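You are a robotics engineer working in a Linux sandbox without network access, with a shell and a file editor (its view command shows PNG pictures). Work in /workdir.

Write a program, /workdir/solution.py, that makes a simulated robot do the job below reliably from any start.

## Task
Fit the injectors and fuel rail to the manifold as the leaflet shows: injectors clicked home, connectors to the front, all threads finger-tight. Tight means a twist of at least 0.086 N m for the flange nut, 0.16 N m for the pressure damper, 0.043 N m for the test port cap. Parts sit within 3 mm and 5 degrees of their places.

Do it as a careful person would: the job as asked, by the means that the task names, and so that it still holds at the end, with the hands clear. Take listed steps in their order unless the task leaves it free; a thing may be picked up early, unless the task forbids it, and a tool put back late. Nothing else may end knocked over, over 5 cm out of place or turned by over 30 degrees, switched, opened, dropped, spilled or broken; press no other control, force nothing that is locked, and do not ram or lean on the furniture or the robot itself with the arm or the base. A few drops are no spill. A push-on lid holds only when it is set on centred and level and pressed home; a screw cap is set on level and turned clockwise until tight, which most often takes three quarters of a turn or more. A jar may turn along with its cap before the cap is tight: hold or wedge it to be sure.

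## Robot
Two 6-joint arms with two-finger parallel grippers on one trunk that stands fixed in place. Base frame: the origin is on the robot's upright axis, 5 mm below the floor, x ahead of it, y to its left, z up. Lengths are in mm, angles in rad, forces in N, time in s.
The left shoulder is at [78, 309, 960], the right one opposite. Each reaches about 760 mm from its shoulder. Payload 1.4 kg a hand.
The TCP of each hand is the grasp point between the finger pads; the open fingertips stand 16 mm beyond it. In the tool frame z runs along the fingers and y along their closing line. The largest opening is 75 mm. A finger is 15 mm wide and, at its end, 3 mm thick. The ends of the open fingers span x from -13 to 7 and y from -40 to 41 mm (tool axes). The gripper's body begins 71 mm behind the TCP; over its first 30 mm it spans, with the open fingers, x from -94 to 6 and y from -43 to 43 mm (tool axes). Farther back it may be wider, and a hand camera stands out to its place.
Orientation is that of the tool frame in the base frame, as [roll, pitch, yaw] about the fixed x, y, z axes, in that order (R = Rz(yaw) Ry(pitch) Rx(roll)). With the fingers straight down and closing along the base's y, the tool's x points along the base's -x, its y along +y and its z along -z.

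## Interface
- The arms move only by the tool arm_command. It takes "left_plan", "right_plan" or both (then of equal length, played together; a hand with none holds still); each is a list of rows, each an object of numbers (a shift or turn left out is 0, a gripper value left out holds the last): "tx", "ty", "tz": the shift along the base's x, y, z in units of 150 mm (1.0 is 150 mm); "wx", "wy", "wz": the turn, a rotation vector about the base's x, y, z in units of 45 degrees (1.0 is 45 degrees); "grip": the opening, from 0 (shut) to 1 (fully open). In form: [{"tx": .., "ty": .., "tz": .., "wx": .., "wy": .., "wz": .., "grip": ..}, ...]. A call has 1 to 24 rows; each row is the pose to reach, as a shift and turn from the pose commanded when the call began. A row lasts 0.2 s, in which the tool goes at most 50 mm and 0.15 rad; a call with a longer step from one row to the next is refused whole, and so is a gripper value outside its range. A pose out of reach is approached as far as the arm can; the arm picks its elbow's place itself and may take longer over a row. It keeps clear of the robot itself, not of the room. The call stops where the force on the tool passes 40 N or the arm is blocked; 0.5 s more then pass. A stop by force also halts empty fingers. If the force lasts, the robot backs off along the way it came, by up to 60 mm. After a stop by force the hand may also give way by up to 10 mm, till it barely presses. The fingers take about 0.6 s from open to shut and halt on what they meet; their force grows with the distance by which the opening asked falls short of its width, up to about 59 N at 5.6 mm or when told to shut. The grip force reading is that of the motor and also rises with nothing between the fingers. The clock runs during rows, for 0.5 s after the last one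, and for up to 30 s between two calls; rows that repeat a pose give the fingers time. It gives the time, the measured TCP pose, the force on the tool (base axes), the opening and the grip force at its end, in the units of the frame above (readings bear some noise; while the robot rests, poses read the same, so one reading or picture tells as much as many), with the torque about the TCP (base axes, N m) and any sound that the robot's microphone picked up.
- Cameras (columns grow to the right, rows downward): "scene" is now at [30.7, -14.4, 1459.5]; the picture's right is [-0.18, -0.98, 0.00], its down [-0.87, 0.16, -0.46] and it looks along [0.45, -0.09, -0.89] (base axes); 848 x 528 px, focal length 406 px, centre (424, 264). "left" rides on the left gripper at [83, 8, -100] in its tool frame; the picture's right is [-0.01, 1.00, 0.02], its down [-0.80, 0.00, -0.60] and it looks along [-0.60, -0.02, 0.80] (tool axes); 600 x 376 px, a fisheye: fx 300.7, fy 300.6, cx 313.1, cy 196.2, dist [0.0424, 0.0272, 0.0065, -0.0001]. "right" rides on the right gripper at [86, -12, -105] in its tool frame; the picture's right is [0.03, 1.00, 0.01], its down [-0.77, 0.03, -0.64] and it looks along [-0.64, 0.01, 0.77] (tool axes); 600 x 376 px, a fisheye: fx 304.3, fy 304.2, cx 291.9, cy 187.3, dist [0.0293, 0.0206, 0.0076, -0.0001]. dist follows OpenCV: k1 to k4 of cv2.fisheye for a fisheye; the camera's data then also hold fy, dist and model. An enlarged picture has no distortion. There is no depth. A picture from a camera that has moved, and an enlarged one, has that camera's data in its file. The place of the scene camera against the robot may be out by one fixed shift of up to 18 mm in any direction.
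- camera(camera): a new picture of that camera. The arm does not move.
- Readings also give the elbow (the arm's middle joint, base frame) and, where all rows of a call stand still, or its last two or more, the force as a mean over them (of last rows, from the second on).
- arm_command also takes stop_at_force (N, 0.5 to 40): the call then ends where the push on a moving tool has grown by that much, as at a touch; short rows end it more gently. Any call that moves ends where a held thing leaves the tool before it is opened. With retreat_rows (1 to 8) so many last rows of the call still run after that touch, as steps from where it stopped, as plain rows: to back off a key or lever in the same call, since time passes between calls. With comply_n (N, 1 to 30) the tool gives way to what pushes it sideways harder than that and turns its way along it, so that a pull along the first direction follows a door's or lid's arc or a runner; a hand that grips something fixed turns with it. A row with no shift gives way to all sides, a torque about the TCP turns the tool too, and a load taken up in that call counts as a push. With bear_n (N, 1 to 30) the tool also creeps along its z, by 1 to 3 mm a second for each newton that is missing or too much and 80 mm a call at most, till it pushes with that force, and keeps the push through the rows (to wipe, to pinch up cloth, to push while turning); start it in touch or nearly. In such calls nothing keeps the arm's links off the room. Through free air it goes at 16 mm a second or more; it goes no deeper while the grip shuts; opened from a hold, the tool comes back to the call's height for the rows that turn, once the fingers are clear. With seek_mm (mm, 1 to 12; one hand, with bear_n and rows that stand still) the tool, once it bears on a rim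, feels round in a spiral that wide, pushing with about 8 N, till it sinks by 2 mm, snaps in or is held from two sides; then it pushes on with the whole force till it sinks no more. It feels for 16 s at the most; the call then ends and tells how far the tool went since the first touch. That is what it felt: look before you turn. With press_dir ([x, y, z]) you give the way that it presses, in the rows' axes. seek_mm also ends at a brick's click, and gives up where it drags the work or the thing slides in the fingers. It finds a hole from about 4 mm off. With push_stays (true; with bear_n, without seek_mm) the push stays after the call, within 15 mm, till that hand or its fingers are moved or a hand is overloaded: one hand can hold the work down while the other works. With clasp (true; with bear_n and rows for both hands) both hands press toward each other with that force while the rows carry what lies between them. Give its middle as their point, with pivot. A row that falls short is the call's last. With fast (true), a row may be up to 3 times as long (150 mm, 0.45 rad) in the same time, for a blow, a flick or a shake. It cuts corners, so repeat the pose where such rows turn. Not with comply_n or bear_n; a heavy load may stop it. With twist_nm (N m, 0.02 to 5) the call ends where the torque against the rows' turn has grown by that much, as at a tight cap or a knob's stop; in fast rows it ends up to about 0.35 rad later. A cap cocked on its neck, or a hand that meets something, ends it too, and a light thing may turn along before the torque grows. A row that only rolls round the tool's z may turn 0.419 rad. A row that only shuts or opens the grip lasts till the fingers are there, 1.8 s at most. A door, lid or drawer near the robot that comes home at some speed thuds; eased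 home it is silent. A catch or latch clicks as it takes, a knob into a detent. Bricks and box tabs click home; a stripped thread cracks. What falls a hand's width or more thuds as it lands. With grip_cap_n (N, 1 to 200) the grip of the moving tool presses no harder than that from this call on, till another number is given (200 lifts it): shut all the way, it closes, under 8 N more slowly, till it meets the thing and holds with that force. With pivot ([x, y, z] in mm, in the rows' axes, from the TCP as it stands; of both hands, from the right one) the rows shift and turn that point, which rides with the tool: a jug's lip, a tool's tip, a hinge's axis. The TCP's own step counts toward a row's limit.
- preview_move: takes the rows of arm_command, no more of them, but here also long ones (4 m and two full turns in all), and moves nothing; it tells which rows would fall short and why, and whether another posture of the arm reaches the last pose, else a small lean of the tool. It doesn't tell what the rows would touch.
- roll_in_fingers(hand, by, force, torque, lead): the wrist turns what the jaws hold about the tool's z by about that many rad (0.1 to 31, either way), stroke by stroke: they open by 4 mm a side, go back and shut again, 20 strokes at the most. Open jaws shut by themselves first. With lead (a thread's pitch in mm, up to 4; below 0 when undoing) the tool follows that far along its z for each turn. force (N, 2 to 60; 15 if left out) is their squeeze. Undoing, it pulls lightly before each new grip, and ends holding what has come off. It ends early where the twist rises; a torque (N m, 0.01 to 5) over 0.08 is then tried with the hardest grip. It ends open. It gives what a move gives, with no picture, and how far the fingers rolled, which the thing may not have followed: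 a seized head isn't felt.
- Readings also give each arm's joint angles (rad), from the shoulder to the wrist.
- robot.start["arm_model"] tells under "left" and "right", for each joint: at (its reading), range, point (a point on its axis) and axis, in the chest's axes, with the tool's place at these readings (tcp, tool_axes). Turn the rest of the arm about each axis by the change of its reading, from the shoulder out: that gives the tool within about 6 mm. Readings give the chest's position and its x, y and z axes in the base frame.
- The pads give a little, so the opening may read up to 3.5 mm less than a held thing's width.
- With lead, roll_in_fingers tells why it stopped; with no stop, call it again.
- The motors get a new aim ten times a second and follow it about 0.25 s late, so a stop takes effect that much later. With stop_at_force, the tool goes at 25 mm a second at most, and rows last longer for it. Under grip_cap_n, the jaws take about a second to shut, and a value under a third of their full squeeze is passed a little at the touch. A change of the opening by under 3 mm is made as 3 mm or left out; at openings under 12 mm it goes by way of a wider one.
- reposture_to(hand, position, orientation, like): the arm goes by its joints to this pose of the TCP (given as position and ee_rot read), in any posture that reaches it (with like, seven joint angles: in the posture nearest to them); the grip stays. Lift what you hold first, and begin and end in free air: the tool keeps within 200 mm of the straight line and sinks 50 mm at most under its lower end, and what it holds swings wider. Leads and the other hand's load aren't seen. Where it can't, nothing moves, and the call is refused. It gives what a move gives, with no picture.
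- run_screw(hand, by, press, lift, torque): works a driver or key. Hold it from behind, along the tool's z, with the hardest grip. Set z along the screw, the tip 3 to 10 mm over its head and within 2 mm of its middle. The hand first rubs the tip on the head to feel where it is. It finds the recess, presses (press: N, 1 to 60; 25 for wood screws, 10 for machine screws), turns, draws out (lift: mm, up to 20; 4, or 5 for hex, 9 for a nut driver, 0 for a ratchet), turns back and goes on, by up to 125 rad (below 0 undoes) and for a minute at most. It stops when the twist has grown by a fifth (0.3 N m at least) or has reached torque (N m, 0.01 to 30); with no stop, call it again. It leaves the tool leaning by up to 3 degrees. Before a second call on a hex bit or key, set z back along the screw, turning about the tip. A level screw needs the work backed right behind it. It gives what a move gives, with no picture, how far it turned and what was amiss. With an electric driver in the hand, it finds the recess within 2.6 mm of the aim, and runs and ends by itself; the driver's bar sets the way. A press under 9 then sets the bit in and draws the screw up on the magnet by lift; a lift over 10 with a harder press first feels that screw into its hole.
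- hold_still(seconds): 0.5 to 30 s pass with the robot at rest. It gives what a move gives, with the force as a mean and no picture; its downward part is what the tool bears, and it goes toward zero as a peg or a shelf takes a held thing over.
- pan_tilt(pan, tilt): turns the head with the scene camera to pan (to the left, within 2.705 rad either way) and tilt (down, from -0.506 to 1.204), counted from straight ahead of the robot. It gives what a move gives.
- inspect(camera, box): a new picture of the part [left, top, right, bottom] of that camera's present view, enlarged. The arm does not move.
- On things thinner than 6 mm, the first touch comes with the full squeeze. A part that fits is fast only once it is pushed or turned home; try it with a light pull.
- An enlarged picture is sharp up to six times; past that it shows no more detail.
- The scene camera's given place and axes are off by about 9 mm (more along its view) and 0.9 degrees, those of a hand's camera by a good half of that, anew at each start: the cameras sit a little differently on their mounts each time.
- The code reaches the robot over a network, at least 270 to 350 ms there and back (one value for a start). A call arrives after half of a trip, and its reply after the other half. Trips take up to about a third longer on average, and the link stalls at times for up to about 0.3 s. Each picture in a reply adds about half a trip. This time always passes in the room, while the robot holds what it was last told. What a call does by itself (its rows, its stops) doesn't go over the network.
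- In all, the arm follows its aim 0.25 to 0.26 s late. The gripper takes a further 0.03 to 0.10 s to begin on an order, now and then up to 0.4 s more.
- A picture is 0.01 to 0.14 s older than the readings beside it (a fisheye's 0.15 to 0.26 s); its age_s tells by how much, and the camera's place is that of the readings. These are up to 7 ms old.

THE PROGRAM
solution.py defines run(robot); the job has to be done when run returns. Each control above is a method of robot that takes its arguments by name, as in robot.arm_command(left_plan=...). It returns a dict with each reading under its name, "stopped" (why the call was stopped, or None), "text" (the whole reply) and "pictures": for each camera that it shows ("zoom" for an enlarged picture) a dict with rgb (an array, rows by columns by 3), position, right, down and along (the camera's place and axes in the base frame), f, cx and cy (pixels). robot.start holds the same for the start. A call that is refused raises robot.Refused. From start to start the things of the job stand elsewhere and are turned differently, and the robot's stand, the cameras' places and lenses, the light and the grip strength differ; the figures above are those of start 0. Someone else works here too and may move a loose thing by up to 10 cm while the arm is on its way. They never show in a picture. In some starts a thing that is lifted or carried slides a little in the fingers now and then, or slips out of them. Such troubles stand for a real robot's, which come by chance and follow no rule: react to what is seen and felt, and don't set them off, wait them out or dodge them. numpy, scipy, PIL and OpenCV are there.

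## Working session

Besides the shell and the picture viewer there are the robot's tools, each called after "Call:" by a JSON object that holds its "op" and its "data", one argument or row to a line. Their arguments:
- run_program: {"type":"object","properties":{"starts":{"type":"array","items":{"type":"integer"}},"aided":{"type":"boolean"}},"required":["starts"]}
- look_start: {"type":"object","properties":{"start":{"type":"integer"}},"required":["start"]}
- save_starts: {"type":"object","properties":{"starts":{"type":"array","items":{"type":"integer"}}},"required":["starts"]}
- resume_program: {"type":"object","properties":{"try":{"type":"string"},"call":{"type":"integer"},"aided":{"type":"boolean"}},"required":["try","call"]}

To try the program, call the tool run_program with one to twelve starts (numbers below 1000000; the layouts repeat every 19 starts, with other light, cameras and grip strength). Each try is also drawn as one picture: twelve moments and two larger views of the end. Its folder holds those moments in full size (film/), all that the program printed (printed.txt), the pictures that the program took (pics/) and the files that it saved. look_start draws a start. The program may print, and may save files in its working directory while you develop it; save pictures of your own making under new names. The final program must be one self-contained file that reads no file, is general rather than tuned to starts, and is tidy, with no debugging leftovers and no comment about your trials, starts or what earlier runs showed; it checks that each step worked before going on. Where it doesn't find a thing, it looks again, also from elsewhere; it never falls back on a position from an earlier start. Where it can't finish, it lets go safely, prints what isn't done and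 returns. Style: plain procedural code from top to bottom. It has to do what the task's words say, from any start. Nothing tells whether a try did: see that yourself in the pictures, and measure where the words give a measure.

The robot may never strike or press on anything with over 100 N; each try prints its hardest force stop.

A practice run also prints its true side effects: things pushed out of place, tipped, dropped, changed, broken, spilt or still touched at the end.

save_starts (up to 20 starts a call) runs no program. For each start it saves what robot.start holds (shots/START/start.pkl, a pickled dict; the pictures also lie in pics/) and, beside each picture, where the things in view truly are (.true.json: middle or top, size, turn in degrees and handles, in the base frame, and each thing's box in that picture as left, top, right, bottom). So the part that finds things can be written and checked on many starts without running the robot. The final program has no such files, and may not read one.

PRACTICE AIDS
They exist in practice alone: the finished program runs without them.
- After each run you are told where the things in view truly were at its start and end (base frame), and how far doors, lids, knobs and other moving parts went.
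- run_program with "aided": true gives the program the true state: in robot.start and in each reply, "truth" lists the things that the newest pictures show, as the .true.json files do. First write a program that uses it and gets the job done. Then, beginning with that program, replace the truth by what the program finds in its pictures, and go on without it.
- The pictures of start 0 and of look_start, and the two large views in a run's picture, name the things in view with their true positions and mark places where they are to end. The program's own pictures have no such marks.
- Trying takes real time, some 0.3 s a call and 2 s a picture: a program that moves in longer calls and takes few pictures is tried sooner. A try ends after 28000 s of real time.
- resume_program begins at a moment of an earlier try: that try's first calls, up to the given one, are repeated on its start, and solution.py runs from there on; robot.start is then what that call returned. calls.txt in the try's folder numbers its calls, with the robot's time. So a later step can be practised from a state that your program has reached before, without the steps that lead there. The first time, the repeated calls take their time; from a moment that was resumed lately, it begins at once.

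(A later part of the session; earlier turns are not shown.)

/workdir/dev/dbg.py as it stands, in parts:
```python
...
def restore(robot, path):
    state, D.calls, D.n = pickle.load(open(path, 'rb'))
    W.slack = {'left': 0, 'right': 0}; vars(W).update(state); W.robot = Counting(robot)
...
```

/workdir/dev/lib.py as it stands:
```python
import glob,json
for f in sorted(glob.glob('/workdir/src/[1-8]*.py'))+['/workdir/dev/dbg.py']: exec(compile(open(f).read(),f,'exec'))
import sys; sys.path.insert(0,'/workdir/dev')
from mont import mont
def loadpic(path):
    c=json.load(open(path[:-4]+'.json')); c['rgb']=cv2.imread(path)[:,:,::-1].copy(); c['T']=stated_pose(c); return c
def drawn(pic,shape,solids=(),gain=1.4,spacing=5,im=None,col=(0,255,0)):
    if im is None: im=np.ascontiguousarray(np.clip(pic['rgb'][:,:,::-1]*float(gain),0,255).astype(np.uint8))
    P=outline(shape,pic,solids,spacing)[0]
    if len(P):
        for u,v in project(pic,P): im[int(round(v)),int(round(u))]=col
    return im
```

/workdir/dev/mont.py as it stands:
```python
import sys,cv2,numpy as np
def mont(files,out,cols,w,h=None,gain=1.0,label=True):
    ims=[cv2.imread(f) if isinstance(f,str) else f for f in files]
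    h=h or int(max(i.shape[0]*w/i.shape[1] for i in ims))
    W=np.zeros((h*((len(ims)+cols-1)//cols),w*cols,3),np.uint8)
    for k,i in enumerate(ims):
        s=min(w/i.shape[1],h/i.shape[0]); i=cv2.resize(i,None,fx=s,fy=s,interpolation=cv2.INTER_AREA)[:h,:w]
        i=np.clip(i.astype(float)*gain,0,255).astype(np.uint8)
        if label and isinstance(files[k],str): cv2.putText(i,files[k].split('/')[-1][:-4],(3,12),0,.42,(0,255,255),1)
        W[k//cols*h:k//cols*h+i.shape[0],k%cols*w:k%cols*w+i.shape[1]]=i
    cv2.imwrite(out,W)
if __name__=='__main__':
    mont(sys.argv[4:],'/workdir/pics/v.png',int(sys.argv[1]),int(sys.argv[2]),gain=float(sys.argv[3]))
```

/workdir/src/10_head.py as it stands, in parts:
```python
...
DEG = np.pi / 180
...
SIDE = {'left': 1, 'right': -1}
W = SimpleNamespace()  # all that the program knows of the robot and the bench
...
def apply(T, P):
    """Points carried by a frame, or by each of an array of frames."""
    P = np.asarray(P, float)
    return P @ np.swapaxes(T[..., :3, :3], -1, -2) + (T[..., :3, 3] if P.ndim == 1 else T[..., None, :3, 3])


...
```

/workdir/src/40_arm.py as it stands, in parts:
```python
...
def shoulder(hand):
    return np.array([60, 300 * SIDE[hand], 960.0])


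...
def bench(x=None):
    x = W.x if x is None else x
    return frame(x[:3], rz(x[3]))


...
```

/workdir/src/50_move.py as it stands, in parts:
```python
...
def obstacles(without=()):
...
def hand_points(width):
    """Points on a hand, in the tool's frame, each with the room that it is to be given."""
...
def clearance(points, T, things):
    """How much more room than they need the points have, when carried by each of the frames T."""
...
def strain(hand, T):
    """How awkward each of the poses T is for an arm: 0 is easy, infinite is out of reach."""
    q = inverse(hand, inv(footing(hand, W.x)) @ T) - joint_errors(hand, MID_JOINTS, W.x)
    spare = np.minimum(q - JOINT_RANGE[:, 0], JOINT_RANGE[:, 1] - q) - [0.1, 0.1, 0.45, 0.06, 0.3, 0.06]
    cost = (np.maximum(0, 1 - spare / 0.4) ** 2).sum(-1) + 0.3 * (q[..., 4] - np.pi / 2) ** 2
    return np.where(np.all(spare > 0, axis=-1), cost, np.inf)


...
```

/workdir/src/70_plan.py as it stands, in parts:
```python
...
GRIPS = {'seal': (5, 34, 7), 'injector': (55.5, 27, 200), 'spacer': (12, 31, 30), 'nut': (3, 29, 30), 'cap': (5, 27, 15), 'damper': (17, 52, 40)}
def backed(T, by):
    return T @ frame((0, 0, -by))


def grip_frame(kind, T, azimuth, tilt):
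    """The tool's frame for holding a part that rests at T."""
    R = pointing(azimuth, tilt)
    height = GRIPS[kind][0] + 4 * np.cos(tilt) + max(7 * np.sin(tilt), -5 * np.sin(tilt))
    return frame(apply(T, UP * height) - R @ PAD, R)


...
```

Call:
{"op": "run_program", "data": {
  "starts": [1,2,3,4,5,6,7,8,9],
  "aided": true
}}

```text
start 1: the program ran to its end; ended at 72 s after 47 calls; force stops 0; side effects: none; picture: runs/021_start1/film.png
truly, at the start (base frame, mm): injector seal middle [436.0, -148.0, 745.0], turned -172.0 degrees; injector seal middle [651.0, -125.0, 745.0], turned -173.0 degrees; injector seal middle [263.0, -486.0, 745.0], turned -64.0 degrees; injector seal middle [689.0, -4.0, 745.0], turned 76.0 degrees; fuel rail middle [386.0, -313.0, 767.0], turned -134.0 degrees; rail spacer middle [182.0, -569.0, 751.0], turned 84.0 degrees; rail spacer middle [340.0, -276.0, 751.0], turned -21.0 degrees; orange injector middle [582.0, -159.0, 781.0], turned 156.0 degrees; orange injector middle [617.0, -192.0, 781.0], turned 144.0 degrees; orange injector middle [647.0, -223.0, 781.0], turned 162.0 degrees; orange injector middle [682.0, -256.0, 781.0], turned 148.0 degrees; flange nut middle [509.0, -121.0, 744.0], turned -77.0 degrees; pressure damper middle [331.0, -582.0, 757.0], turned -37.0 degrees
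truly, at the end (base frame, mm): injector seal middle [436.0, -148.0, 745.0], turned -172.0 degrees; injector seal middle [651.0, -125.0, 745.0], turned -173.0 degrees; injector seal middle [263.0, -486.0, 745.0], turned -64.0 degrees; injector seal middle [689.0, -4.0, 745.0], turned 76.0 degrees; fuel rail middle [386.0, -313.0, 767.0], turned -134.0 degrees; rail spacer middle [182.0, -569.0, 751.0], turned 84.0 degrees; rail spacer middle [340.0, -276.0, 751.0], turned -21.0 degrees; orange injector middle [582.0, -159.0, 781.0], turned 156.0 degrees; orange injector middle [617.0, -192.0, 781.0], turned 144.0 degrees; orange injector middle [647.0, -223.0, 781.0], turned 162.0 degrees; orange injector middle [682.0, -256.0, 781.0], turned 148.0 degrees; flange nut middle [509.0, -121.0, 744.0], turned -77.0 degrees; pressure damper middle [331.0, -582.0, 757.0], turned -37.0 degrees
[47] CHECKPOINT cal real 55
[47] 15

start 2: the program ran to its end; ended at 105 s after 61 calls; force stops 0; side effects: none; picture: runs/021_start2/film.png
truly, at the start (base frame, mm): injector seal middle [504.0, 194.0, 738.0], turned 0.0 degrees; injector seal middle [323.0, -443.0, 738.0], turned -85.0 degrees; injector seal middle [317.0, -249.0, 738.0], turned -5.0 degrees; injector seal middle [697.0, 116.0, 738.0], turned -57.0 degrees; fuel rail middle [398.0, -132.0, 760.0], turned -97.0 degrees; rail spacer middle [362.0, -502.0, 744.0], turned 119.0 degrees; rail spacer middle [493.0, -368.0, 744.0], turned 19.0 degrees; orange injector middle [406.0, 130.0, 741.0], turned -132.0 degrees; orange injector middle [507.0, 105.0, 774.0], turned -179.0 degrees; orange injector middle [550.0, 99.0, 774.0], turned -161.0 degrees; orange injector middle [598.0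, 94.0, 774.0], turned -175.0 degrees; flange nut middle [543.0, 240.0, 737.0], turned 86.0 degrees; flange nut middle [495.0, -515.0, 737.0], turned 12.0 degrees; pressure damper middle [367.0, -366.0, 751.0], turned -75.0 degrees; test port cap middle [456.0, 207.0, 740.0], turned 55.0 degrees
truly, at the end (base frame, mm): injector seal middle [504.0, 194.0, 738.0], turned 0.0 degrees; injector seal middle [323.0, -443.0, 738.0], turned -85.0 degrees; injector seal middle [317.0, -249.0, 738.0], turned -5.0 degrees; injector seal middle [697.0, 116.0, 738.0], turned -57.0 degrees; fuel rail middle [398.0, -132.0, 760.0], turned -97.0 degrees; rail spacer middle [362.0, -502.0, 744.0], turned 119.0 degrees; rail spacer middle [493.0, -368.0, 744.0], turned 19.0 degrees; orange injector middle [406.0, 130.0, 741.0], turned -132.0 degrees; orange injector middle [507.0, 105.0, 774.0], turned -179.0 degrees; orange injector middle [550.0, 99.0, 774.0], turned -161.0 degrees; orange injector middle [598.0, 94.0, 774.0], turned -175.0 degrees; flange nut middle [543.0, 240.0, 737.0], turned 86.0 degrees; flange nut middle [495.0, -515.0, 737.0], turned 12.0 degrees; pressure damper middle [367.0, -366.0, 751.0], turned -75.0 degrees; test port cap middle [456.0, 207.0, 740.0], turned 55.0 degrees
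[61] CHECKPOINT cal real 74
[61] 15

start 3: the program ran to its end; ended at 111 s after 63 calls; force stops 0; side effects: none; picture: runs/021_start3/film.png
truly, at the start (base frame, mm): injector seal middle [484.0, -213.0, 740.0], turned 88.0 degrees; injector seal middle [602.0, 254.0, 740.0], turned -10.0 degrees; injector seal middle [421.0, 415.0, 740.0], turned -143.0 degrees; injector seal middle [454.0, -291.0, 740.0], turned -98.0 degrees; fuel rail middle [378.0, 51.0, 762.0], turned -86.0 degrees; rail spacer middle [638.0, -45.0, 746.0], turned -128.0 degrees; rail spacer middle [452.0, -189.0, 746.0], turned 179.0 degrees; orange injector middle [394.0, 300.0, 776.0], turned -156.0 degrees; orange injector middle [441.0, 304.0, 776.0], turned -168.0 degrees; orange injector middle [485.0, 306.0, 776.0], turned -150.0 degrees; orange injector middle [532.0, 310.0, 776.0], turned -164.0 degrees; flange nut middle [598.0, 325.0, 739.0], turned -94.0 degrees; flange nut middle [564.0, 417.0, 739.0], turned 171.0 degrees; pressure damper middle [350.0, -276.0, 753.0], turned 172.0 degrees; test port cap middle [332.0, -125.0, 742.0], turned 165.0 degrees
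truly, at the end (base frame, mm): injector seal middle [484.0, -213.0, 740.0], turned 88.0 degrees; injector seal middle [602.0, 254.0, 740.0], turned -10.0 degrees; injector seal middle [421.0, 415.0, 740.0], turned -143.0 degrees; injector seal middle [454.0, -291.0, 740.0], turned -98.0 degrees; fuel rail middle [378.0, 51.0, 762.0], turned -86.0 degrees; rail spacer middle [638.0, -45.0, 746.0], turned -128.0 degrees; rail spacer middle [452.0, -189.0, 746.0], turned 179.0 degrees; orange injector middle [394.0, 300.0, 776.0], turned -156.0 degrees; orange injector middle [441.0, 304.0, 776.0], turned -168.0 degrees; orange injector middle [485.0, 306.0, 776.0], turned -150.0 degrees; orange injector middle [532.0, 310.0, 776.0], turned -164.0 degrees; flange nut middle [598.0, 325.0, 739.0], turned -94.0 degrees; flange nut middle [564.0, 417.0, 739.0], turned 171.0 degrees; pressure damper middle [350.0, -276.0, 753.0], turned 172.0 degrees; test port cap middle [332.0, -125.0, 742.0], turned 165.0 degrees
[63] CHECKPOINT cal real 76
[63] 15

start 4: the program ran to its end; ended at 101 s after 59 calls; force stops 0; side effects: none; picture: runs/021_start4/film.png
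truly, at the start (base frame, mm): injector seal middle [435.0, -188.0, 749.0], turned -23.0 degrees; injector seal middle [370.0, -321.0, 749.0], turned 144.0 degrees; injector seal middle [607.0, 305.0, 749.0], turned -89.0 degrees; injector seal middle [453.0, -264.0, 749.0], turned 109.0 degrees; fuel rail middle [331.0, 50.0, 771.0], turned -91.0 degrees; rail spacer middle [620.0, -113.0, 755.0], turned -72.0 degrees; orange injector middle [367.0, 297.0, 785.0], turned -161.0 degrees; orange injector middle [415.0, 297.0, 785.0], turned -173.0 degrees; orange injector middle [458.0, 296.0, 785.0], turned -155.0 degrees; orange injector middle [506.0, 296.0, 785.0], turned -169.0 degrees; flange nut middle [568.0, 496.0, 748.0], turned 116.0 degrees; flange nut middle [360.0, 474.0, 748.0], turned -111.0 degrees; pressure damper middle [566.0, -135.0, 761.0], turned -78.0 degrees; test port cap middle [389.0, 456.0, 751.0], turned -155.0 degrees
truly, at the end (base frame, mm): injector seal middle [435.0, -188.0, 749.0], turned -23.0 degrees; injector seal middle [370.0, -321.0, 749.0], turned 144.0 degrees; injector seal middle [607.0, 305.0, 749.0], turned -89.0 degrees; injector seal middle [453.0, -264.0, 749.0], turned 109.0 degrees; fuel rail middle [331.0, 50.0, 771.0], turned -91.0 degrees; rail spacer middle [548.0, -33.0, 755.0], turned -7.0 degrees; rail spacer middle [620.0, -113.0, 755.0], turned -72.0 degrees; orange injector middle [367.0, 297.0, 785.0], turned -161.0 degrees; orange injector middle [415.0, 297.0, 785.0], turned -173.0 degrees; orange injector middle [458.0, 296.0, 785.0], turned -155.0 degrees; orange injector middle [506.0, 296.0, 785.0], turned -169.0 degrees; flange nut middle [568.0, 496.0, 748.0], turned 116.0 degrees; flange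 nut middle [360.0, 474.0, 748.0], turned -111.0 degrees; pressure damper middle [566.0, -135.0, 761.0], turned -78.0 degrees; test port cap middle [389.0, 456.0, 751.0], turned -155.0 degrees
[59] CHECKPOINT cal real 71
[59] 15

start 5: the program ran to its end; ended at 115 s after 64 calls; force stops 0; side effects: none; picture: runs/021_start5/film.png
truly, at the start (base frame, mm): injector seal middle [240.0, 166.0, 747.0], turned -115.0 degrees; injector seal middle [493.0, -232.0, 747.0], turned -37.0 degrees; injector seal middle [320.0, 494.0, 747.0], turned -32.0 degrees; injector seal middle [265.0, 35.0, 747.0], turned -7.0 degrees; fuel rail middle [341.0, 11.0, 770.0], turned -86.0 degrees; rail spacer middle [295.0, -182.0, 754.0], turned -71.0 degrees; rail spacer middle [675.0, -262.0, 754.0], turned 133.0 degrees; orange injector middle [356.0, 260.0, 783.0], turned -156.0 degrees; orange injector middle [403.0, 264.0, 783.0], turned -168.0 degrees; orange injector middle [446.0, 267.0, 783.0], turned -150.0 degrees; orange injector middle [494.0, 271.0, 783.0], turned -164.0 degrees; flange nut middle [466.0, 340.0, 747.0], turned 105.0 degrees; flange nut middle [427.0, -222.0, 747.0], turned 160.0 degrees; pressure damper middle [572.0, -277.0, 760.0], turned 55.0 degrees; test port cap middle [363.0, -365.0, 749.0], turned -59.0 degrees
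truly, at the end (base frame, mm): injector seal middle [240.0, 166.0, 747.0], turned -115.0 degrees; injector seal middle [493.0, -232.0, 747.0], turned -37.0 degrees; injector seal middle [320.0, 494.0, 747.0], turned -32.0 degrees; injector seal middle [265.0, 35.0, 747.0], turned -7.0 degrees; fuel rail middle [341.0, 11.0, 770.0], turned -86.0 degrees; rail spacer middle [295.0, -182.0, 754.0], turned -71.0 degrees; rail spacer middle [675.0, -262.0, 754.0], turned 133.0 degrees; orange injector middle [356.0, 260.0, 783.0], turned -156.0 degrees; orange injector middle [403.0, 264.0, 783.0], turned -168.0 degrees; orange injector middle [446.0, 267.0, 783.0], turned -150.0 degrees; orange injector middle [494.0, 271.0, 783.0], turned -164.0 degrees; flange nut middle [466.0, 340.0, 747.0], turned 105.0 degrees; flange nut middle [427.0, -222.0, 747.0], turned 160.0 degrees; pressure damper middle [572.0, -277.0, 760.0], turned 55.0 degrees; test port cap middle [363.0, -365.0, 749.0], turned -59.0 degrees
[64] CHECKPOINT cal real 78
[64] 15

start 6: the program ran to its end; ended at 111 s after 63 calls; force stops 0; side effects: none; picture: runs/021_start6/film.png
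truly, at the start (base frame, mm): injector seal middle [301.0, -426.0, 744.0], turned -5.0 degrees; injector seal middle [328.0, -563.0, 744.0], turned -116.0 degrees; injector seal middle [376.0, -508.0, 744.0], turned -22.0 degrees; injector seal middle [439.0, 296.0, 744.0], turned 175.0 degrees; fuel rail middle [378.0, -165.0, 766.0], turned -94.0 degrees; rail spacer middle [504.0, -391.0, 750.0], turned 67.0 degrees; rail spacer middle [638.0, 38.0, 750.0], turned -120.0 degrees; orange injector middle [426.0, 80.0, 780.0], turned -164.0 degrees; orange injector middle [474.0, 77.0, 780.0], turned -176.0 degrees; orange injector middle [517.0, 74.0, 780.0], turned -158.0 degrees; orange injector middle [565.0, 72.0, 780.0], turned -172.0 degrees; flange nut middle [308.0, -181.0, 743.0], turned 100.0 degrees; flange nut middle [700.0, -540.0, 743.0], turned -102.0 degrees; pressure damper middle [600.0, -272.0, 756.0], turned -59.0 degrees; test port cap middle [642.0, -258.0, 746.0], turned 147.0 degrees
truly, at the end (base frame, mm): injector seal middle [301.0, -426.0, 744.0], turned -5.0 degrees; injector seal middle [328.0, -563.0, 744.0], turned -116.0 degrees; injector seal middle [376.0, -508.0, 744.0], turned -22.0 degrees; injector seal middle [439.0, 296.0, 744.0], turned 175.0 degrees; fuel rail middle [378.0, -165.0, 766.0], turned -94.0 degrees; rail spacer middle [504.0, -391.0, 750.0], turned 67.0 degrees; rail spacer middle [638.0, 38.0, 750.0], turned -120.0 degrees; orange injector middle [426.0, 80.0, 780.0], turned -164.0 degrees; orange injector middle [474.0, 77.0, 780.0], turned -176.0 degrees; orange injector middle [517.0, 74.0, 780.0], turned -158.0 degrees; orange injector middle [565.0, 72.0, 780.0], turned -172.0 degrees; flange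 nut middle [308.0, -181.0, 743.0], turned 100.0 degrees; flange nut middle [700.0, -540.0, 743.0], turned -102.0 degrees; pressure damper middle [600.0, -272.0, 756.0], turned -59.0 degrees; test port cap middle [642.0, -258.0, 746.0], turned 147.0 degrees
[63] CHECKPOINT cal real 76
[63] 15

start 7: the program ran to its end; ended at 113 s after 63 calls; force stops 0; side effects: none; picture: runs/021_start7/film.png
truly, at the start (base frame, mm): injector seal middle [328.0, 380.0, 748.0], turned 106.0 degrees; injector seal middle [626.0, -213.0, 748.0], turned 153.0 degrees; injector seal middle [301.0, -44.0, 748.0], turned -58.0 degrees; injector seal middle [302.0, 285.0, 748.0], turned 14.0 degrees; fuel rail middle [360.0, -16.0, 771.0], turned -92.0 degrees; rail spacer middle [390.0, -446.0, 755.0], turned -64.0 degrees; rail spacer middle [465.0, -428.0, 755.0], turned 104.0 degrees; orange injector middle [402.0, 230.0, 784.0], turned -162.0 degrees; orange injector middle [450.0, 229.0, 784.0], turned -174.0 degrees; orange injector middle [493.0, 226.0, 784.0], turned -156.0 degrees; orange injector middle [541.0, 225.0, 784.0], turned -170.0 degrees; flange nut middle [408.0, 379.0, 747.0], turned -108.0 degrees; pressure damper middle [431.0, -234.0, 761.0], turned 65.0 degrees; test port cap middle [486.0, -363.0, 750.0], turned 38.0 degrees; leaflet middle [788.0, -143.0, 875.0], turned -98.0 degrees
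truly, at the end (base frame, mm): injector seal middle [328.0, 380.0, 748.0], turned 106.0 degrees; injector seal middle [626.0, -213.0, 748.0], turned 153.0 degrees; injector seal middle [301.0, -44.0, 748.0], turned -58.0 degrees; injector seal middle [302.0, 285.0, 748.0], turned 14.0 degrees; fuel rail middle [360.0, -16.0, 771.0], turned -92.0 degrees; rail spacer middle [390.0, -446.0, 755.0], turned -64.0 degrees; rail spacer middle [465.0, -428.0, 755.0], turned 104.0 degrees; orange injector middle [402.0, 230.0, 784.0], turned -162.0 degrees; orange injector middle [450.0, 229.0, 784.0], turned -174.0 degrees; orange injector middle [493.0, 226.0, 784.0], turned -156.0 degrees; orange injector middle [541.0, 225.0, 784.0], turned -170.0 degrees; flange nut middle [408.0, 379.0, 747.0], turned -108.0 degrees; flange nut middle [721.0, 115.0, 747.0], turned 28.0 degrees; pressure damper middle [431.0, -234.0, 761.0], turned 65.0 degrees; test port cap middle [486.0, -363.0, 750.0], turned 38.0 degrees
[63] CHECKPOINT cal real 77
[63] 15

start 8: the program ran to its end; ended at 102 s after 60 calls; force stops 0; side effects: none; picture: runs/021_start8/film.png
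truly, at the start (base frame, mm): injector seal middle [405.0, -382.0, 747.0], turned -121.0 degrees; injector seal middle [433.0, 222.0, 747.0], turned 111.0 degrees; injector seal middle [348.0, 357.0, 747.0], turned 163.0 degrees; injector seal middle [382.0, 296.0, 747.0], turned -119.0 degrees; fuel rail middle [405.0, -87.0, 769.0], turned -87.0 degrees; rail spacer middle [781.0, -357.0, 753.0], turned 79.0 degrees; rail spacer middle [462.0, -362.0, 753.0], turned -106.0 degrees; orange injector middle [389.0, 143.0, 751.0], turned 7.0 degrees; orange injector middle [472.0, 165.0, 783.0], turned -169.0 degrees; orange injector middle [515.0, 167.0, 783.0], turned -151.0 degrees; orange injector middle [563.0, 170.0, 783.0], turned -165.0 degrees; flange nut middle [348.0, 170.0, 746.0], turned -129.0 degrees; flange nut middle [664.0, -119.0, 746.0], turned -1.0 degrees; pressure damper middle [694.0, -275.0, 760.0], turned -163.0 degrees
truly, at the end (base frame, mm): injector seal middle [405.0, -382.0, 747.0], turned -121.0 degrees; injector seal middle [433.0, 222.0, 747.0], turned 111.0 degrees; injector seal middle [348.0, 357.0, 747.0], turned 163.0 degrees; injector seal middle [382.0, 296.0, 747.0], turned -119.0 degrees; fuel rail middle [405.0, -87.0, 769.0], turned -87.0 degrees; rail spacer middle [781.0, -357.0, 753.0], turned 79.0 degrees; rail spacer middle [462.0, -362.0, 753.0], turned -106.0 degrees; orange injector middle [389.0, 143.0, 751.0], turned 7.0 degrees; orange injector middle [472.0, 165.0, 783.0], turned -169.0 degrees; orange injector middle [515.0, 167.0, 783.0], turned -151.0 degrees; orange injector middle [563.0, 170.0, 783.0], turned -165.0 degrees; flange nut middle [348.0, 170.0, 746.0], turned -129.0 degrees; flange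 nut middle [664.0, -119.0, 746.0], turned -1.0 degrees; pressure damper middle [694.0, -275.0, 760.0], turned -163.0 degrees
[60] CHECKPOINT cal real 71
[60] 15

start 9: the program ran to its end; ended at 116 s after 62 calls; force stops 0; side effects: none; picture: runs/021_start9/film.png
truly, at the start (base frame, mm): injector seal middle [328.0, -454.0, 741.0], turned 167.0 degrees; injector seal middle [422.0, 298.0, 741.0], turned 20.0 degrees; injector seal middle [334.0, 119.0, 741.0], turned -90.0 degrees; injector seal middle [674.0, 178.0, 741.0], turned -118.0 degrees; fuel rail middle [345.0, -88.0, 764.0], turned -97.0 degrees; rail spacer middle [535.0, -497.0, 748.0], turned -102.0 degrees; rail spacer middle [488.0, -320.0, 748.0], turned -149.0 degrees; orange injector middle [389.0, 156.0, 777.0], turned 83.0 degrees; orange injector middle [455.0, 149.0, 777.0], turned -179.0 degrees; orange injector middle [498.0, 143.0, 777.0], turned -161.0 degrees; orange injector middle [545.0, 138.0, 777.0], turned -175.0 degrees; flange nut middle [331.0, 252.0, 741.0], turned 118.0 degrees; flange nut middle [458.0, -431.0, 741.0], turned -61.0 degrees; pressure damper middle [330.0, -313.0, 754.0], turned -28.0 degrees; test port cap middle [517.0, -387.0, 743.0], turned -124.0 degrees
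truly, at the end (base frame, mm): injector seal middle [328.0, -454.0, 741.0], turned 167.0 degrees; injector seal middle [422.0, 298.0, 741.0], turned 20.0 degrees; injector seal middle [334.0, 119.0, 741.0], turned -90.0 degrees; injector seal middle [674.0, 178.0, 741.0], turned -118.0 degrees; fuel rail middle [345.0, -88.0, 764.0], turned -97.0 degrees; rail spacer middle [535.0, -497.0, 748.0], turned -102.0 degrees; rail spacer middle [488.0, -320.0, 748.0], turned -149.0 degrees; orange injector middle [389.0, 156.0, 777.0], turned 83.0 degrees; orange injector middle [455.0, 149.0, 777.0], turned -179.0 degrees; orange injector middle [498.0, 143.0, 777.0], turned -161.0 degrees; orange injector middle [545.0, 138.0, 777.0], turned -175.0 degrees; flange nut middle [331.0, 252.0, 741.0], turned 118.0 degrees; flange nut middle [458.0, -431.0, 741.0], turned -61.0 degrees; pressure damper middle [330.0, -313.0, 754.0], turned -28.0 degrees; test port cap middle [517.0, -387.0, 743.0], turned -124.0 degrees
[62] CHECKPOINT cal real 79
[62] 15
```

Call:
{"op": "run_program", "data": {
  "starts": [10,11,12,13,14,15,16,17,18],
  "aided": true
}}

```text
start 10: the program ran to its end; ended at 119 s after 63 calls; force stops 0; side effects: none; picture: runs/022_start10/film.png
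truly, at the start (base frame, mm): injector seal middle [348.0, 184.0, 746.0], turned 176.0 degrees; injector seal middle [536.0, -239.0, 746.0], turned -123.0 degrees; injector seal middle [641.0, -339.0, 746.0], turned -37.0 degrees; injector seal middle [357.0, 289.0, 746.0], turned -33.0 degrees; fuel rail middle [419.0, -32.0, 768.0], turned -86.0 degrees; rail spacer middle [474.0, -375.0, 752.0], turned -155.0 degrees; orange injector middle [435.0, 217.0, 782.0], turned -156.0 degrees; orange injector middle [482.0, 221.0, 782.0], turned -168.0 degrees; orange injector middle [526.0, 224.0, 782.0], turned -150.0 degrees; orange injector middle [573.0, 228.0, 782.0], turned -164.0 degrees; flange nut middle [632.0, 188.0, 745.0], turned 139.0 degrees; flange nut middle [419.0, -341.0, 745.0], turned -18.0 degrees; pressure damper middle [470.0, -290.0, 759.0], turned 1.0 degrees; test port cap middle [349.0, 382.0, 748.0], turned -111.0 degrees
truly, at the end (base frame, mm): injector seal middle [348.0, 184.0, 746.0], turned 176.0 degrees; injector seal middle [536.0, -239.0, 746.0], turned -123.0 degrees; injector seal middle [641.0, -339.0, 746.0], turned -37.0 degrees; injector seal middle [357.0, 289.0, 746.0], turned -33.0 degrees; fuel rail middle [419.0, -32.0, 768.0], turned -86.0 degrees; rail spacer middle [474.0, -375.0, 752.0], turned -155.0 degrees; orange injector middle [435.0, 217.0, 782.0], turned -156.0 degrees; orange injector middle [482.0, 221.0, 782.0], turned -168.0 degrees; orange injector middle [526.0, 224.0, 782.0], turned -150.0 degrees; orange injector middle [573.0, 228.0, 782.0], turned -164.0 degrees; flange nut middle [632.0, 188.0, 745.0], turned 139.0 degrees; flange nut middle [419.0, -341.0, 745.0], turned -18.0 degrees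; pressure damper middle [470.0, -290.0, 759.0], turned 1.0 degrees; test port cap middle [349.0, 382.0, 748.0], turned -111.0 degrees
[63] CHECKPOINT cal real 80
[63] 15

start 11: the program ran to its end; ended at 112 s after 63 calls; force stops 0; side effects: none; picture: runs/022_start11/film.png
truly, at the start (base frame, mm): injector seal middle [554.0, -57.0, 750.0], turned -62.0 degrees; injector seal middle [436.0, 606.0, 750.0], turned -124.0 degrees; injector seal middle [382.0, 523.0, 750.0], turned -86.0 degrees; injector seal middle [527.0, 250.0, 750.0], turned 75.0 degrees; fuel rail middle [288.0, 184.0, 772.0], turned -95.0 degrees; rail spacer middle [532.0, 203.0, 756.0], turned -87.0 degrees; rail spacer middle [527.0, 33.0, 756.0], turned -177.0 degrees; orange injector middle [345.0, 427.0, 786.0], turned -165.0 degrees; orange injector middle [392.0, 423.0, 786.0], turned -177.0 degrees; orange injector middle [436.0, 418.0, 786.0], turned -159.0 degrees; orange injector middle [483.0, 414.0, 786.0], turned -173.0 degrees; flange nut middle [254.0, 493.0, 749.0], turned 25.0 degrees; flange nut middle [304.0, -196.0, 749.0], turned -41.0 degrees; pressure damper middle [532.0, -17.0, 762.0], turned 75.0 degrees; test port cap middle [262.0, -94.0, 752.0], turned 137.0 degrees; carb cleaner can middle [727.0, -415.0, 852.0], turned -114.0 degrees
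truly, at the end (base frame, mm): injector seal middle [554.0, -57.0, 750.0], turned -62.0 degrees; injector seal middle [436.0, 606.0, 750.0], turned -124.0 degrees; injector seal middle [382.0, 523.0, 750.0], turned -86.0 degrees; injector seal middle [527.0, 250.0, 750.0], turned 75.0 degrees; fuel rail middle [288.0, 184.0, 772.0], turned -95.0 degrees; rail spacer middle [532.0, 203.0, 756.0], turned -87.0 degrees; rail spacer middle [527.0, 33.0, 756.0], turned -177.0 degrees; orange injector middle [345.0, 427.0, 786.0], turned -165.0 degrees; orange injector middle [392.0, 423.0, 786.0], turned -177.0 degrees; orange injector middle [436.0, 418.0, 786.0], turned -159.0 degrees; orange injector middle [483.0, 414.0, 786.0], turned -173.0 degrees; flange nut middle [254.0, 493.0, 749.0], turned 25.0 degrees; flange nut middle [304.0, -196.0, 749.0], turned -41.0 degrees; pressure damper middle [532.0, -17.0, 762.0], turned 75.0 degrees; test port cap middle [262.0, -94.0, 752.0], turned 137.0 degrees
[63] CHECKPOINT cal real 81
[63] 15

start 12: the program ran to its end; ended at 108 s after 59 calls; force stops 0; side effects: none; picture: runs/022_start12/film.png
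truly, at the start (base frame, mm): injector seal middle [483.0, 380.0, 741.0], turned 178.0 degrees; injector seal middle [415.0, 367.0, 741.0], turned -6.0 degrees; injector seal middle [650.0, 465.0, 741.0], turned 133.0 degrees; injector seal middle [402.0, -266.0, 741.0], turned -73.0 degrees; fuel rail middle [429.0, 67.0, 763.0], turned -88.0 degrees; rail spacer middle [449.0, -183.0, 747.0], turned -21.0 degrees; rail spacer middle [557.0, -278.0, 747.0], turned 9.0 degrees; orange injector middle [453.0, 315.0, 777.0], turned -158.0 degrees; orange injector middle [500.0, 318.0, 777.0], turned -170.0 degrees; orange injector middle [544.0, 319.0, 777.0], turned -152.0 degrees; orange injector middle [592.0, 321.0, 777.0], turned -166.0 degrees; flange nut middle [503.0, 482.0, 740.0], turned -72.0 degrees; flange nut middle [510.0, -300.0, 740.0], turned 161.0 degrees; pressure damper middle [650.0, -53.0, 754.0], turned -96.0 degrees
truly, at the end (base frame, mm): injector seal middle [483.0, 380.0, 741.0], turned 178.0 degrees; injector seal middle [415.0, 367.0, 741.0], turned -6.0 degrees; injector seal middle [650.0, 465.0, 741.0], turned 133.0 degrees; injector seal middle [402.0, -266.0, 741.0], turned -73.0 degrees; fuel rail middle [429.0, 67.0, 763.0], turned -88.0 degrees; rail spacer middle [449.0, -183.0, 747.0], turned -21.0 degrees; rail spacer middle [557.0, -278.0, 747.0], turned 9.0 degrees; orange injector middle [453.0, 315.0, 777.0], turned -158.0 degrees; orange injector middle [500.0, 318.0, 777.0], turned -170.0 degrees; orange injector middle [544.0, 319.0, 777.0], turned -152.0 degrees; orange injector middle [592.0, 321.0, 777.0], turned -166.0 degrees; flange nut middle [503.0, 482.0, 740.0], turned -72.0 degrees; flange nut middle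 [510.0, -300.0, 740.0], turned 161.0 degrees; pressure damper middle [650.0, -53.0, 754.0], turned -96.0 degrees; test port cap middle [670.0, 92.0, 743.0], turned 52.0 degrees
[59] CHECKPOINT cal real 78
[59] 15

start 13: the program ran to its end; ended at 109 s after 63 calls; force stops 0; side effects: none; picture: runs/022_start13/film.png
truly, at the start (base frame, mm): injector seal middle [544.0, 277.0, 754.0], turned -76.0 degrees; injector seal middle [335.0, 572.0, 754.0], turned 20.0 degrees; injector seal middle [513.0, -194.0, 754.0], turned -178.0 degrees; injector seal middle [498.0, 393.0, 754.0], turned -166.0 degrees; fuel rail middle [342.0, 86.0, 777.0], turned -87.0 degrees; rail spacer middle [497.0, -306.0, 761.0], turned -17.0 degrees; rail spacer middle [673.0, -174.0, 761.0], turned 76.0 degrees; orange injector middle [368.0, 344.0, 790.0], turned 28.0 degrees; orange injector middle [412.0, 337.0, 790.0], turned -169.0 degrees; orange injector middle [455.0, 338.0, 790.0], turned -151.0 degrees; orange injector middle [503.0, 341.0, 790.0], turned -165.0 degrees; flange nut middle [482.0, 447.0, 753.0], turned -52.0 degrees; flange nut middle [603.0, -59.0, 753.0], turned 68.0 degrees; pressure damper middle [410.0, -172.0, 767.0], turned -159.0 degrees; test port cap middle [345.0, -112.0, 756.0], turned -155.0 degrees
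truly, at the end (base frame, mm): injector seal middle [544.0, 277.0, 754.0], turned -76.0 degrees; injector seal middle [335.0, 572.0, 754.0], turned 20.0 degrees; injector seal middle [513.0, -194.0, 754.0], turned -178.0 degrees; injector seal middle [498.0, 393.0, 754.0], turned -166.0 degrees; fuel rail middle [342.0, 86.0, 777.0], turned -87.0 degrees; rail spacer middle [497.0, -306.0, 761.0], turned -17.0 degrees; rail spacer middle [673.0, -174.0, 761.0], turned 76.0 degrees; orange injector middle [368.0, 344.0, 790.0], turned 28.0 degrees; orange injector middle [412.0, 337.0, 790.0], turned -169.0 degrees; orange injector middle [455.0, 338.0, 790.0], turned -151.0 degrees; orange injector middle [503.0, 341.0, 790.0], turned -165.0 degrees; flange nut middle [482.0, 447.0, 753.0], turned -52.0 degrees; flange nut middle [603.0, -59.0, 753.0], turned 68.0 degrees; pressure damper middle [410.0, -172.0, 767.0], turned -159.0 degrees; test port cap middle [345.0, -112.0, 756.0], turned -155.0 degrees
[63] CHECKPOINT cal real 79
[63] 15

start 14: the program ran to its end; ended at 107 s after 63 calls; force stops 0; side effects: none; picture: runs/022_start14/film.png
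truly, at the start (base frame, mm): injector seal middle [320.0, -305.0, 739.0], turned 44.0 degrees; injector seal middle [455.0, -442.0, 739.0], turned -2.0 degrees; injector seal middle [373.0, 361.0, 739.0], turned 126.0 degrees; injector seal middle [491.0, 215.0, 739.0], turned -168.0 degrees; fuel rail middle [386.0, -108.0, 762.0], turned -89.0 degrees; rail spacer middle [600.0, -359.0, 746.0], turned 16.0 degrees; rail spacer middle [417.0, -504.0, 746.0], turned 65.0 degrees; orange injector middle [386.0, 113.0, 745.0], turned -67.0 degrees; orange injector middle [462.0, 141.0, 775.0], turned -171.0 degrees; orange injector middle [505.0, 141.0, 775.0], turned -153.0 degrees; orange injector middle [553.0, 143.0, 775.0], turned -167.0 degrees; flange nut middle [438.0, -342.0, 739.0], turned -38.0 degrees; flange nut middle [463.0, 370.0, 739.0], turned 4.0 degrees; pressure damper middle [549.0, -325.0, 752.0], turned 167.0 degrees; test port cap middle [376.0, 195.0, 742.0], turned 71.0 degrees
truly, at the end (base frame, mm): injector seal middle [320.0, -305.0, 739.0], turned 44.0 degrees; injector seal middle [455.0, -442.0, 739.0], turned -2.0 degrees; injector seal middle [373.0, 361.0, 739.0], turned 126.0 degrees; injector seal middle [491.0, 215.0, 739.0], turned -168.0 degrees; fuel rail middle [386.0, -108.0, 762.0], turned -89.0 degrees; rail spacer middle [600.0, -359.0, 746.0], turned 16.0 degrees; rail spacer middle [417.0, -504.0, 746.0], turned 65.0 degrees; orange injector middle [386.0, 113.0, 745.0], turned -67.0 degrees; orange injector middle [462.0, 141.0, 775.0], turned -171.0 degrees; orange injector middle [505.0, 141.0, 775.0], turned -153.0 degrees; orange injector middle [553.0, 143.0, 775.0], turned -167.0 degrees; flange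 nut middle [438.0, -342.0, 739.0], turned -38.0 degrees; flange nut middle [463.0, 370.0, 739.0], turned 4.0 degrees; pressure damper middle [549.0, -325.0, 752.0], turned 167.0 degrees; test port cap middle [376.0, 195.0, 742.0], turned 71.0 degrees
[63] CHECKPOINT cal real 77
[63] 15

start 15: the program ran to its end; ended at 111 s after 64 calls; force stops 0; side effects: none; picture: runs/022_start15/film.png
truly, at the start (base frame, mm): injector seal middle [357.0, 390.0, 744.0], turned -3.0 degrees; injector seal middle [446.0, -245.0, 744.0], turned -148.0 degrees; injector seal middle [591.0, 235.0, 744.0], turned -1.0 degrees; fuel rail middle [295.0, 5.0, 767.0], turned -92.0 degrees; rail spacer middle [293.0, -226.0, 751.0], turned 136.0 degrees; orange injector middle [336.0, 252.0, 780.0], turned -162.0 degrees; orange injector middle [384.0, 251.0, 780.0], turned -174.0 degrees; orange injector middle [427.0, 249.0, 780.0], turned -156.0 degrees; orange injector middle [473.0, 310.0, 757.0], turned 1.0 degrees; flange nut middle [340.0, -334.0, 744.0], turned -50.0 degrees; pressure damper middle [309.0, -436.0, 757.0], turned 144.0 degrees; test port cap middle [412.0, -231.0, 747.0], turned 9.0 degrees; leaflet middle [700.0, -8.0, 871.0], turned -94.0 degrees; carb cleaner can middle [733.0, -596.0, 847.0], turned -137.0 degrees
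truly, at the end (base frame, mm): injector seal middle [357.0, 390.0, 744.0], turned -3.0 degrees; injector seal middle [446.0, -245.0, 744.0], turned -148.0 degrees; injector seal middle [591.0, 235.0, 744.0], turned -1.0 degrees; injector seal middle [522.0, -41.0, 744.0], turned -128.0 degrees; fuel rail middle [295.0, 5.0, 767.0], turned -92.0 degrees; rail spacer middle [512.0, -131.0, 751.0], turned 172.0 degrees; rail spacer middle [293.0, -226.0, 751.0], turned 136.0 degrees; orange injector middle [336.0, 252.0, 780.0], turned -162.0 degrees; orange injector middle [384.0, 251.0, 780.0], turned -174.0 degrees; orange injector middle [427.0, 249.0, 780.0], turned -156.0 degrees; orange injector middle [473.0, 310.0, 757.0], turned 1.0 degrees; flange nut middle [340.0, -334.0, 744.0], turned -50.0 degrees; flange nut middle [526.0, 59.0, 744.0], turned -153.0 degrees; pressure damper middle [309.0, -436.0, 757.0], turned 144.0 degrees; test port cap middle [412.0, -231.0, 747.0], turned 9.0 degrees
[64] CHECKPOINT cal real 79
[64] 15

start 16: the program ran to its end; ended at 107 s after 60 calls; force stops 0; side effects: none; picture: runs/022_start16/film.png
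truly, at the start (base frame, mm): injector seal middle [415.0, 316.0, 753.0], turned -52.0 degrees; injector seal middle [656.0, 145.0, 753.0], turned 106.0 degrees; injector seal middle [628.0, 310.0, 753.0], turned 20.0 degrees; injector seal middle [389.0, -374.0, 753.0], turned 1.0 degrees; fuel rail middle [399.0, 13.0, 776.0], turned -90.0 degrees; rail spacer middle [613.0, -396.0, 760.0], turned -62.0 degrees; rail spacer middle [329.0, 9.0, 760.0], turned 176.0 degrees; orange injector middle [431.0, 261.0, 789.0], turned -160.0 degrees; orange injector middle [479.0, 262.0, 789.0], turned -172.0 degrees; orange injector middle [522.0, 261.0, 789.0], turned -154.0 degrees; orange injector middle [570.0, 262.0, 789.0], turned -168.0 degrees; flange nut middle [326.0, -323.0, 752.0], turned 59.0 degrees; pressure damper middle [429.0, -289.0, 766.0], turned 28.0 degrees; test port cap middle [542.0, -258.0, 755.0], turned -27.0 degrees
truly, at the end (base frame, mm): injector seal middle [415.0, 316.0, 753.0], turned -52.0 degrees; injector seal middle [656.0, 145.0, 753.0], turned 106.0 degrees; injector seal middle [628.0, 310.0, 753.0], turned 20.0 degrees; injector seal middle [389.0, -374.0, 753.0], turned 1.0 degrees; fuel rail middle [399.0, 13.0, 776.0], turned -90.0 degrees; rail spacer middle [613.0, -396.0, 760.0], turned -62.0 degrees; rail spacer middle [329.0, 9.0, 760.0], turned 176.0 degrees; orange injector middle [431.0, 261.0, 789.0], turned -160.0 degrees; orange injector middle [479.0, 262.0, 789.0], turned -172.0 degrees; orange injector middle [522.0, 261.0, 789.0], turned -154.0 degrees; orange injector middle [570.0, 262.0, 789.0], turned -168.0 degrees; flange nut middle [326.0, -323.0, 752.0], turned 59.0 degrees; flange nut middle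 [615.0, 180.0, 752.0], turned -11.0 degrees; pressure damper middle [429.0, -289.0, 766.0], turned 28.0 degrees; test port cap middle [542.0, -258.0, 755.0], turned -27.0 degrees
[60] CHECKPOINT cal real 76
[60] 15

start 17: the program ran to its end; ended at 94 s after 60 calls; force stops 0; side effects: none; picture: runs/022_start17/film.png
truly, at the start (base frame, mm): injector seal middle [703.0, -161.0, 750.0], turned 53.0 degrees; injector seal middle [120.0, -607.0, 750.0], turned -75.0 degrees; injector seal middle [272.0, -758.0, 750.0], turned -60.0 degrees; injector seal middle [431.0, -21.0, 750.0], turned 32.0 degrees; fuel rail middle [310.0, -279.0, 772.0], turned -129.0 degrees; rail spacer middle [280.0, -694.0, 756.0], turned 45.0 degrees; rail spacer middle [397.0, -525.0, 756.0], turned 51.0 degrees; orange injector middle [492.0, -108.0, 786.0], turned 161.0 degrees; orange injector middle [529.0, -138.0, 786.0], turned 149.0 degrees; orange injector middle [563.0, -166.0, 786.0], turned 167.0 degrees; orange injector middle [600.0, -195.0, 786.0], turned 153.0 degrees; flange nut middle [582.0, -303.0, 749.0], turned 27.0 degrees; flange nut middle [129.0, -542.0, 749.0], turned 112.0 degrees; pressure damper middle [169.0, -459.0, 763.0], turned 125.0 degrees; test port cap middle [559.0, -30.0, 752.0], turned 70.0 degrees
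truly, at the end (base frame, mm): injector seal middle [703.0, -161.0, 750.0], turned 53.0 degrees; injector seal middle [120.0, -607.0, 750.0], turned -75.0 degrees; injector seal middle [272.0, -758.0, 750.0], turned -60.0 degrees; injector seal middle [431.0, -21.0, 750.0], turned 32.0 degrees; fuel rail middle [310.0, -279.0, 772.0], turned -129.0 degrees; rail spacer middle [280.0, -694.0, 756.0], turned 45.0 degrees; rail spacer middle [397.0, -525.0, 756.0], turned 51.0 degrees; orange injector middle [492.0, -108.0, 786.0], turned 161.0 degrees; orange injector middle [529.0, -138.0, 786.0], turned 149.0 degrees; orange injector middle [563.0, -166.0, 786.0], turned 167.0 degrees; orange injector middle [600.0, -195.0, 786.0], turned 153.0 degrees; flange nut middle [582.0, -303.0, 749.0], turned 27.0 degrees; flange nut middle [129.0, -542.0, 749.0], turned 112.0 degrees; pressure damper middle [169.0, -459.0, 763.0], turned 125.0 degrees; test port cap middle [559.0, -30.0, 752.0], turned 70.0 degrees
[60] CHECKPOINT cal real 74
[60] 15

start 18: the program ran to its end; ended at 110 s after 62 calls; force stops 0; side effects: none; picture: runs/022_start18/film.png
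truly, at the start (base frame, mm): injector seal middle [390.0, -327.0, 736.0], turned 155.0 degrees; injector seal middle [389.0, 183.0, 736.0], turned -23.0 degrees; injector seal middle [716.0, -499.0, 736.0], turned 113.0 degrees; injector seal middle [498.0, 179.0, 736.0], turned 81.0 degrees; fuel rail middle [441.0, -137.0, 759.0], turned -89.0 degrees; rail spacer middle [379.0, -185.0, 743.0], turned -95.0 degrees; rail spacer middle [430.0, -444.0, 743.0], turned -68.0 degrees; orange injector middle [426.0, 104.0, 742.0], turned -179.0 degrees; orange injector middle [518.0, 112.0, 772.0], turned -171.0 degrees; orange injector middle [562.0, 112.0, 772.0], turned -153.0 degrees; orange injector middle [610.0, 114.0, 772.0], turned -167.0 degrees; flange nut middle [484.0, 243.0, 736.0], turned 23.0 degrees; flange nut middle [697.0, 261.0, 736.0], turned -33.0 degrees; pressure damper middle [681.0, -170.0, 749.0], turned -99.0 degrees; test port cap middle [478.0, -400.0, 738.0], turned -95.0 degrees
truly, at the end (base frame, mm): injector seal middle [390.0, -327.0, 736.0], turned 155.0 degrees; injector seal middle [389.0, 183.0, 736.0], turned -23.0 degrees; injector seal middle [716.0, -499.0, 736.0], turned 113.0 degrees; injector seal middle [498.0, 179.0, 736.0], turned 81.0 degrees; fuel rail middle [441.0, -137.0, 759.0], turned -89.0 degrees; rail spacer middle [379.0, -185.0, 743.0], turned -95.0 degrees; rail spacer middle [430.0, -444.0, 743.0], turned -68.0 degrees; orange injector middle [426.0, 104.0, 742.0], turned -179.0 degrees; orange injector middle [518.0, 112.0, 772.0], turned -171.0 degrees; orange injector middle [562.0, 112.0, 772.0], turned -153.0 degrees; orange injector middle [610.0, 114.0, 772.0], turned -167.0 degrees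; flange nut middle [484.0, 243.0, 736.0], turned 23.0 degrees; flange nut middle [697.0, 261.0, 736.0], turned -33.0 degrees; pressure damper middle [681.0, -170.0, 749.0], turned -99.0 degrees; test port cap middle [478.0, -400.0, 738.0], turned -95.0 degrees
[62] CHECKPOINT cal real 77
[62] 15
```

```bash
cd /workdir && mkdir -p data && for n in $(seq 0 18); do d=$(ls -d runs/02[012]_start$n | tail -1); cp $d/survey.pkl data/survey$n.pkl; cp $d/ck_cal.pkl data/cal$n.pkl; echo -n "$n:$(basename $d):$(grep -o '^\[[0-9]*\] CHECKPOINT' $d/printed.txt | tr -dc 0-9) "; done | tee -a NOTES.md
cat > dev/t.py <<'E'
exec(open('/workdir/dev/lib.py').read())
AZ=np.arange(36)*10*DEG; TI=np.array([0,5,10,15,20,25,30,35,40,45,48])*DEG
V={'seal':[(5,34),(5,29)],'spacer':[(12,31),(17,26)],'nut':[(3,29),(3,22)],'cap':[(5,27),(8,21)],'damper':[(17,52),(24,46)]}
for n in range(19):
    restore(SimpleNamespace(start=None),f'data/cal{n}.pkl'); out=''
    for part in W.parts:
        if part.kind not in V: continue
        best=(-99,)
        for low,w in V[part.kind]:
            GRIPS[part.kind]=(low,w,0)
            Ts=np.array([grip_frame(part.kind,part.T,a,t) for t in TI for a in AZ]); things=obstacles([part])
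            ok=np.minimum(strain('left',Ts),strain('right',Ts))<np.inf
            if not ok.any(): continue
            Ts=Ts[ok]; room=np.min([clearance(hand_points(w),backed(Ts,b),things) for b in (0,15,40)],axis=0)
            i=room.argmax(); best=max(best,(room[i],(room>0).sum(),np.degrees(TI[np.flatnonzero(ok)[i]//36])))
        d=[norm((apply(bench(),part.T[:3,3])-shoulder(h))[:2]) for h in SIDE]
        if best[0]<1 or best[1]<4: out+=f' {part.kind}({part.T[0,3]:.0f},{part.T[1,3]:.0f}) d={d[0]:.0f}/{d[1]:.0f} room={best[0]:.1f} {best[1:] and (int(best[1]),int(best[2]))};'
    print(n,out)
E
python dev/t.py
```

```text
0:020_start0:65 1:021_start1:47 2:021_start2:61 3:021_start3:63 4:021_start4:59 5:021_start5:64 6:021_start6:63 7:021_start7:63 8:021_start8:60 9:021_start9:62 10:022_start10:63 11:022_start11:63 12:022_start12:59 13:022_start13:63 14:022_start14:63 15:022_start15:64 16:022_start16:60 17:022_start17:60 18:022_start18:62 0  spacer(136,47) d=653/667 room=-11.2 (0, 45);
1  seal(-83,438) d=698/688 room=-7.7 (0, 48); cap(117,-115) d=924/449 room=-0.4 (0, 0);
2  seal(180,288) d=661/756 room=-0.3 (0, 45);
3  spacer(166,-109) d=661/623 room=3.6 (3, 35);
4  spacer(132,-74) d=582/546 room=-0.7 (0, 25);
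5 
6  nut(261,-346) d=1052/684 room=-9.7 (0, 48); damper(142,-86) d=781/540 room=1.8 (2, 14); cap(183,-69) d=801/583 room=-4.9 (0, 40);
7  nut(270,149) d=679/778 room=-6.7 (0, 45);
8  spacer(275,-284) d=978/724 room=-99.0 (); nut(170,-40) d=737/630 room=-16.7 (0, 45); cap(141,-135) d=778/587 room=-3.4 (0, 25);
9 
10  spacer(120,-118) d=712/589 room=-5.9 (0, 25);
11 
12  damper(130,-122) d=677/634 room=-3.7 (0, 35); cap(155,22) d=633/720 room=-11.7 (0, 40);
13 
14 
15 
16  seal(170,137) d=623/746 room=-8.3 (0, 45); nut(129,172) d=575/736 room=-3.8 (0, 45);
17  seal(145,344) d=786/652 room=-6.9 (0, 45); damper(-83,-223) d=772/197 room=-23.1 (0, 0);
18  seal(182,-362) d=1032/683 room=-7.7 (0, 48); damper(153,-32) d=776/631 room=-8.0 (0, 35);
```

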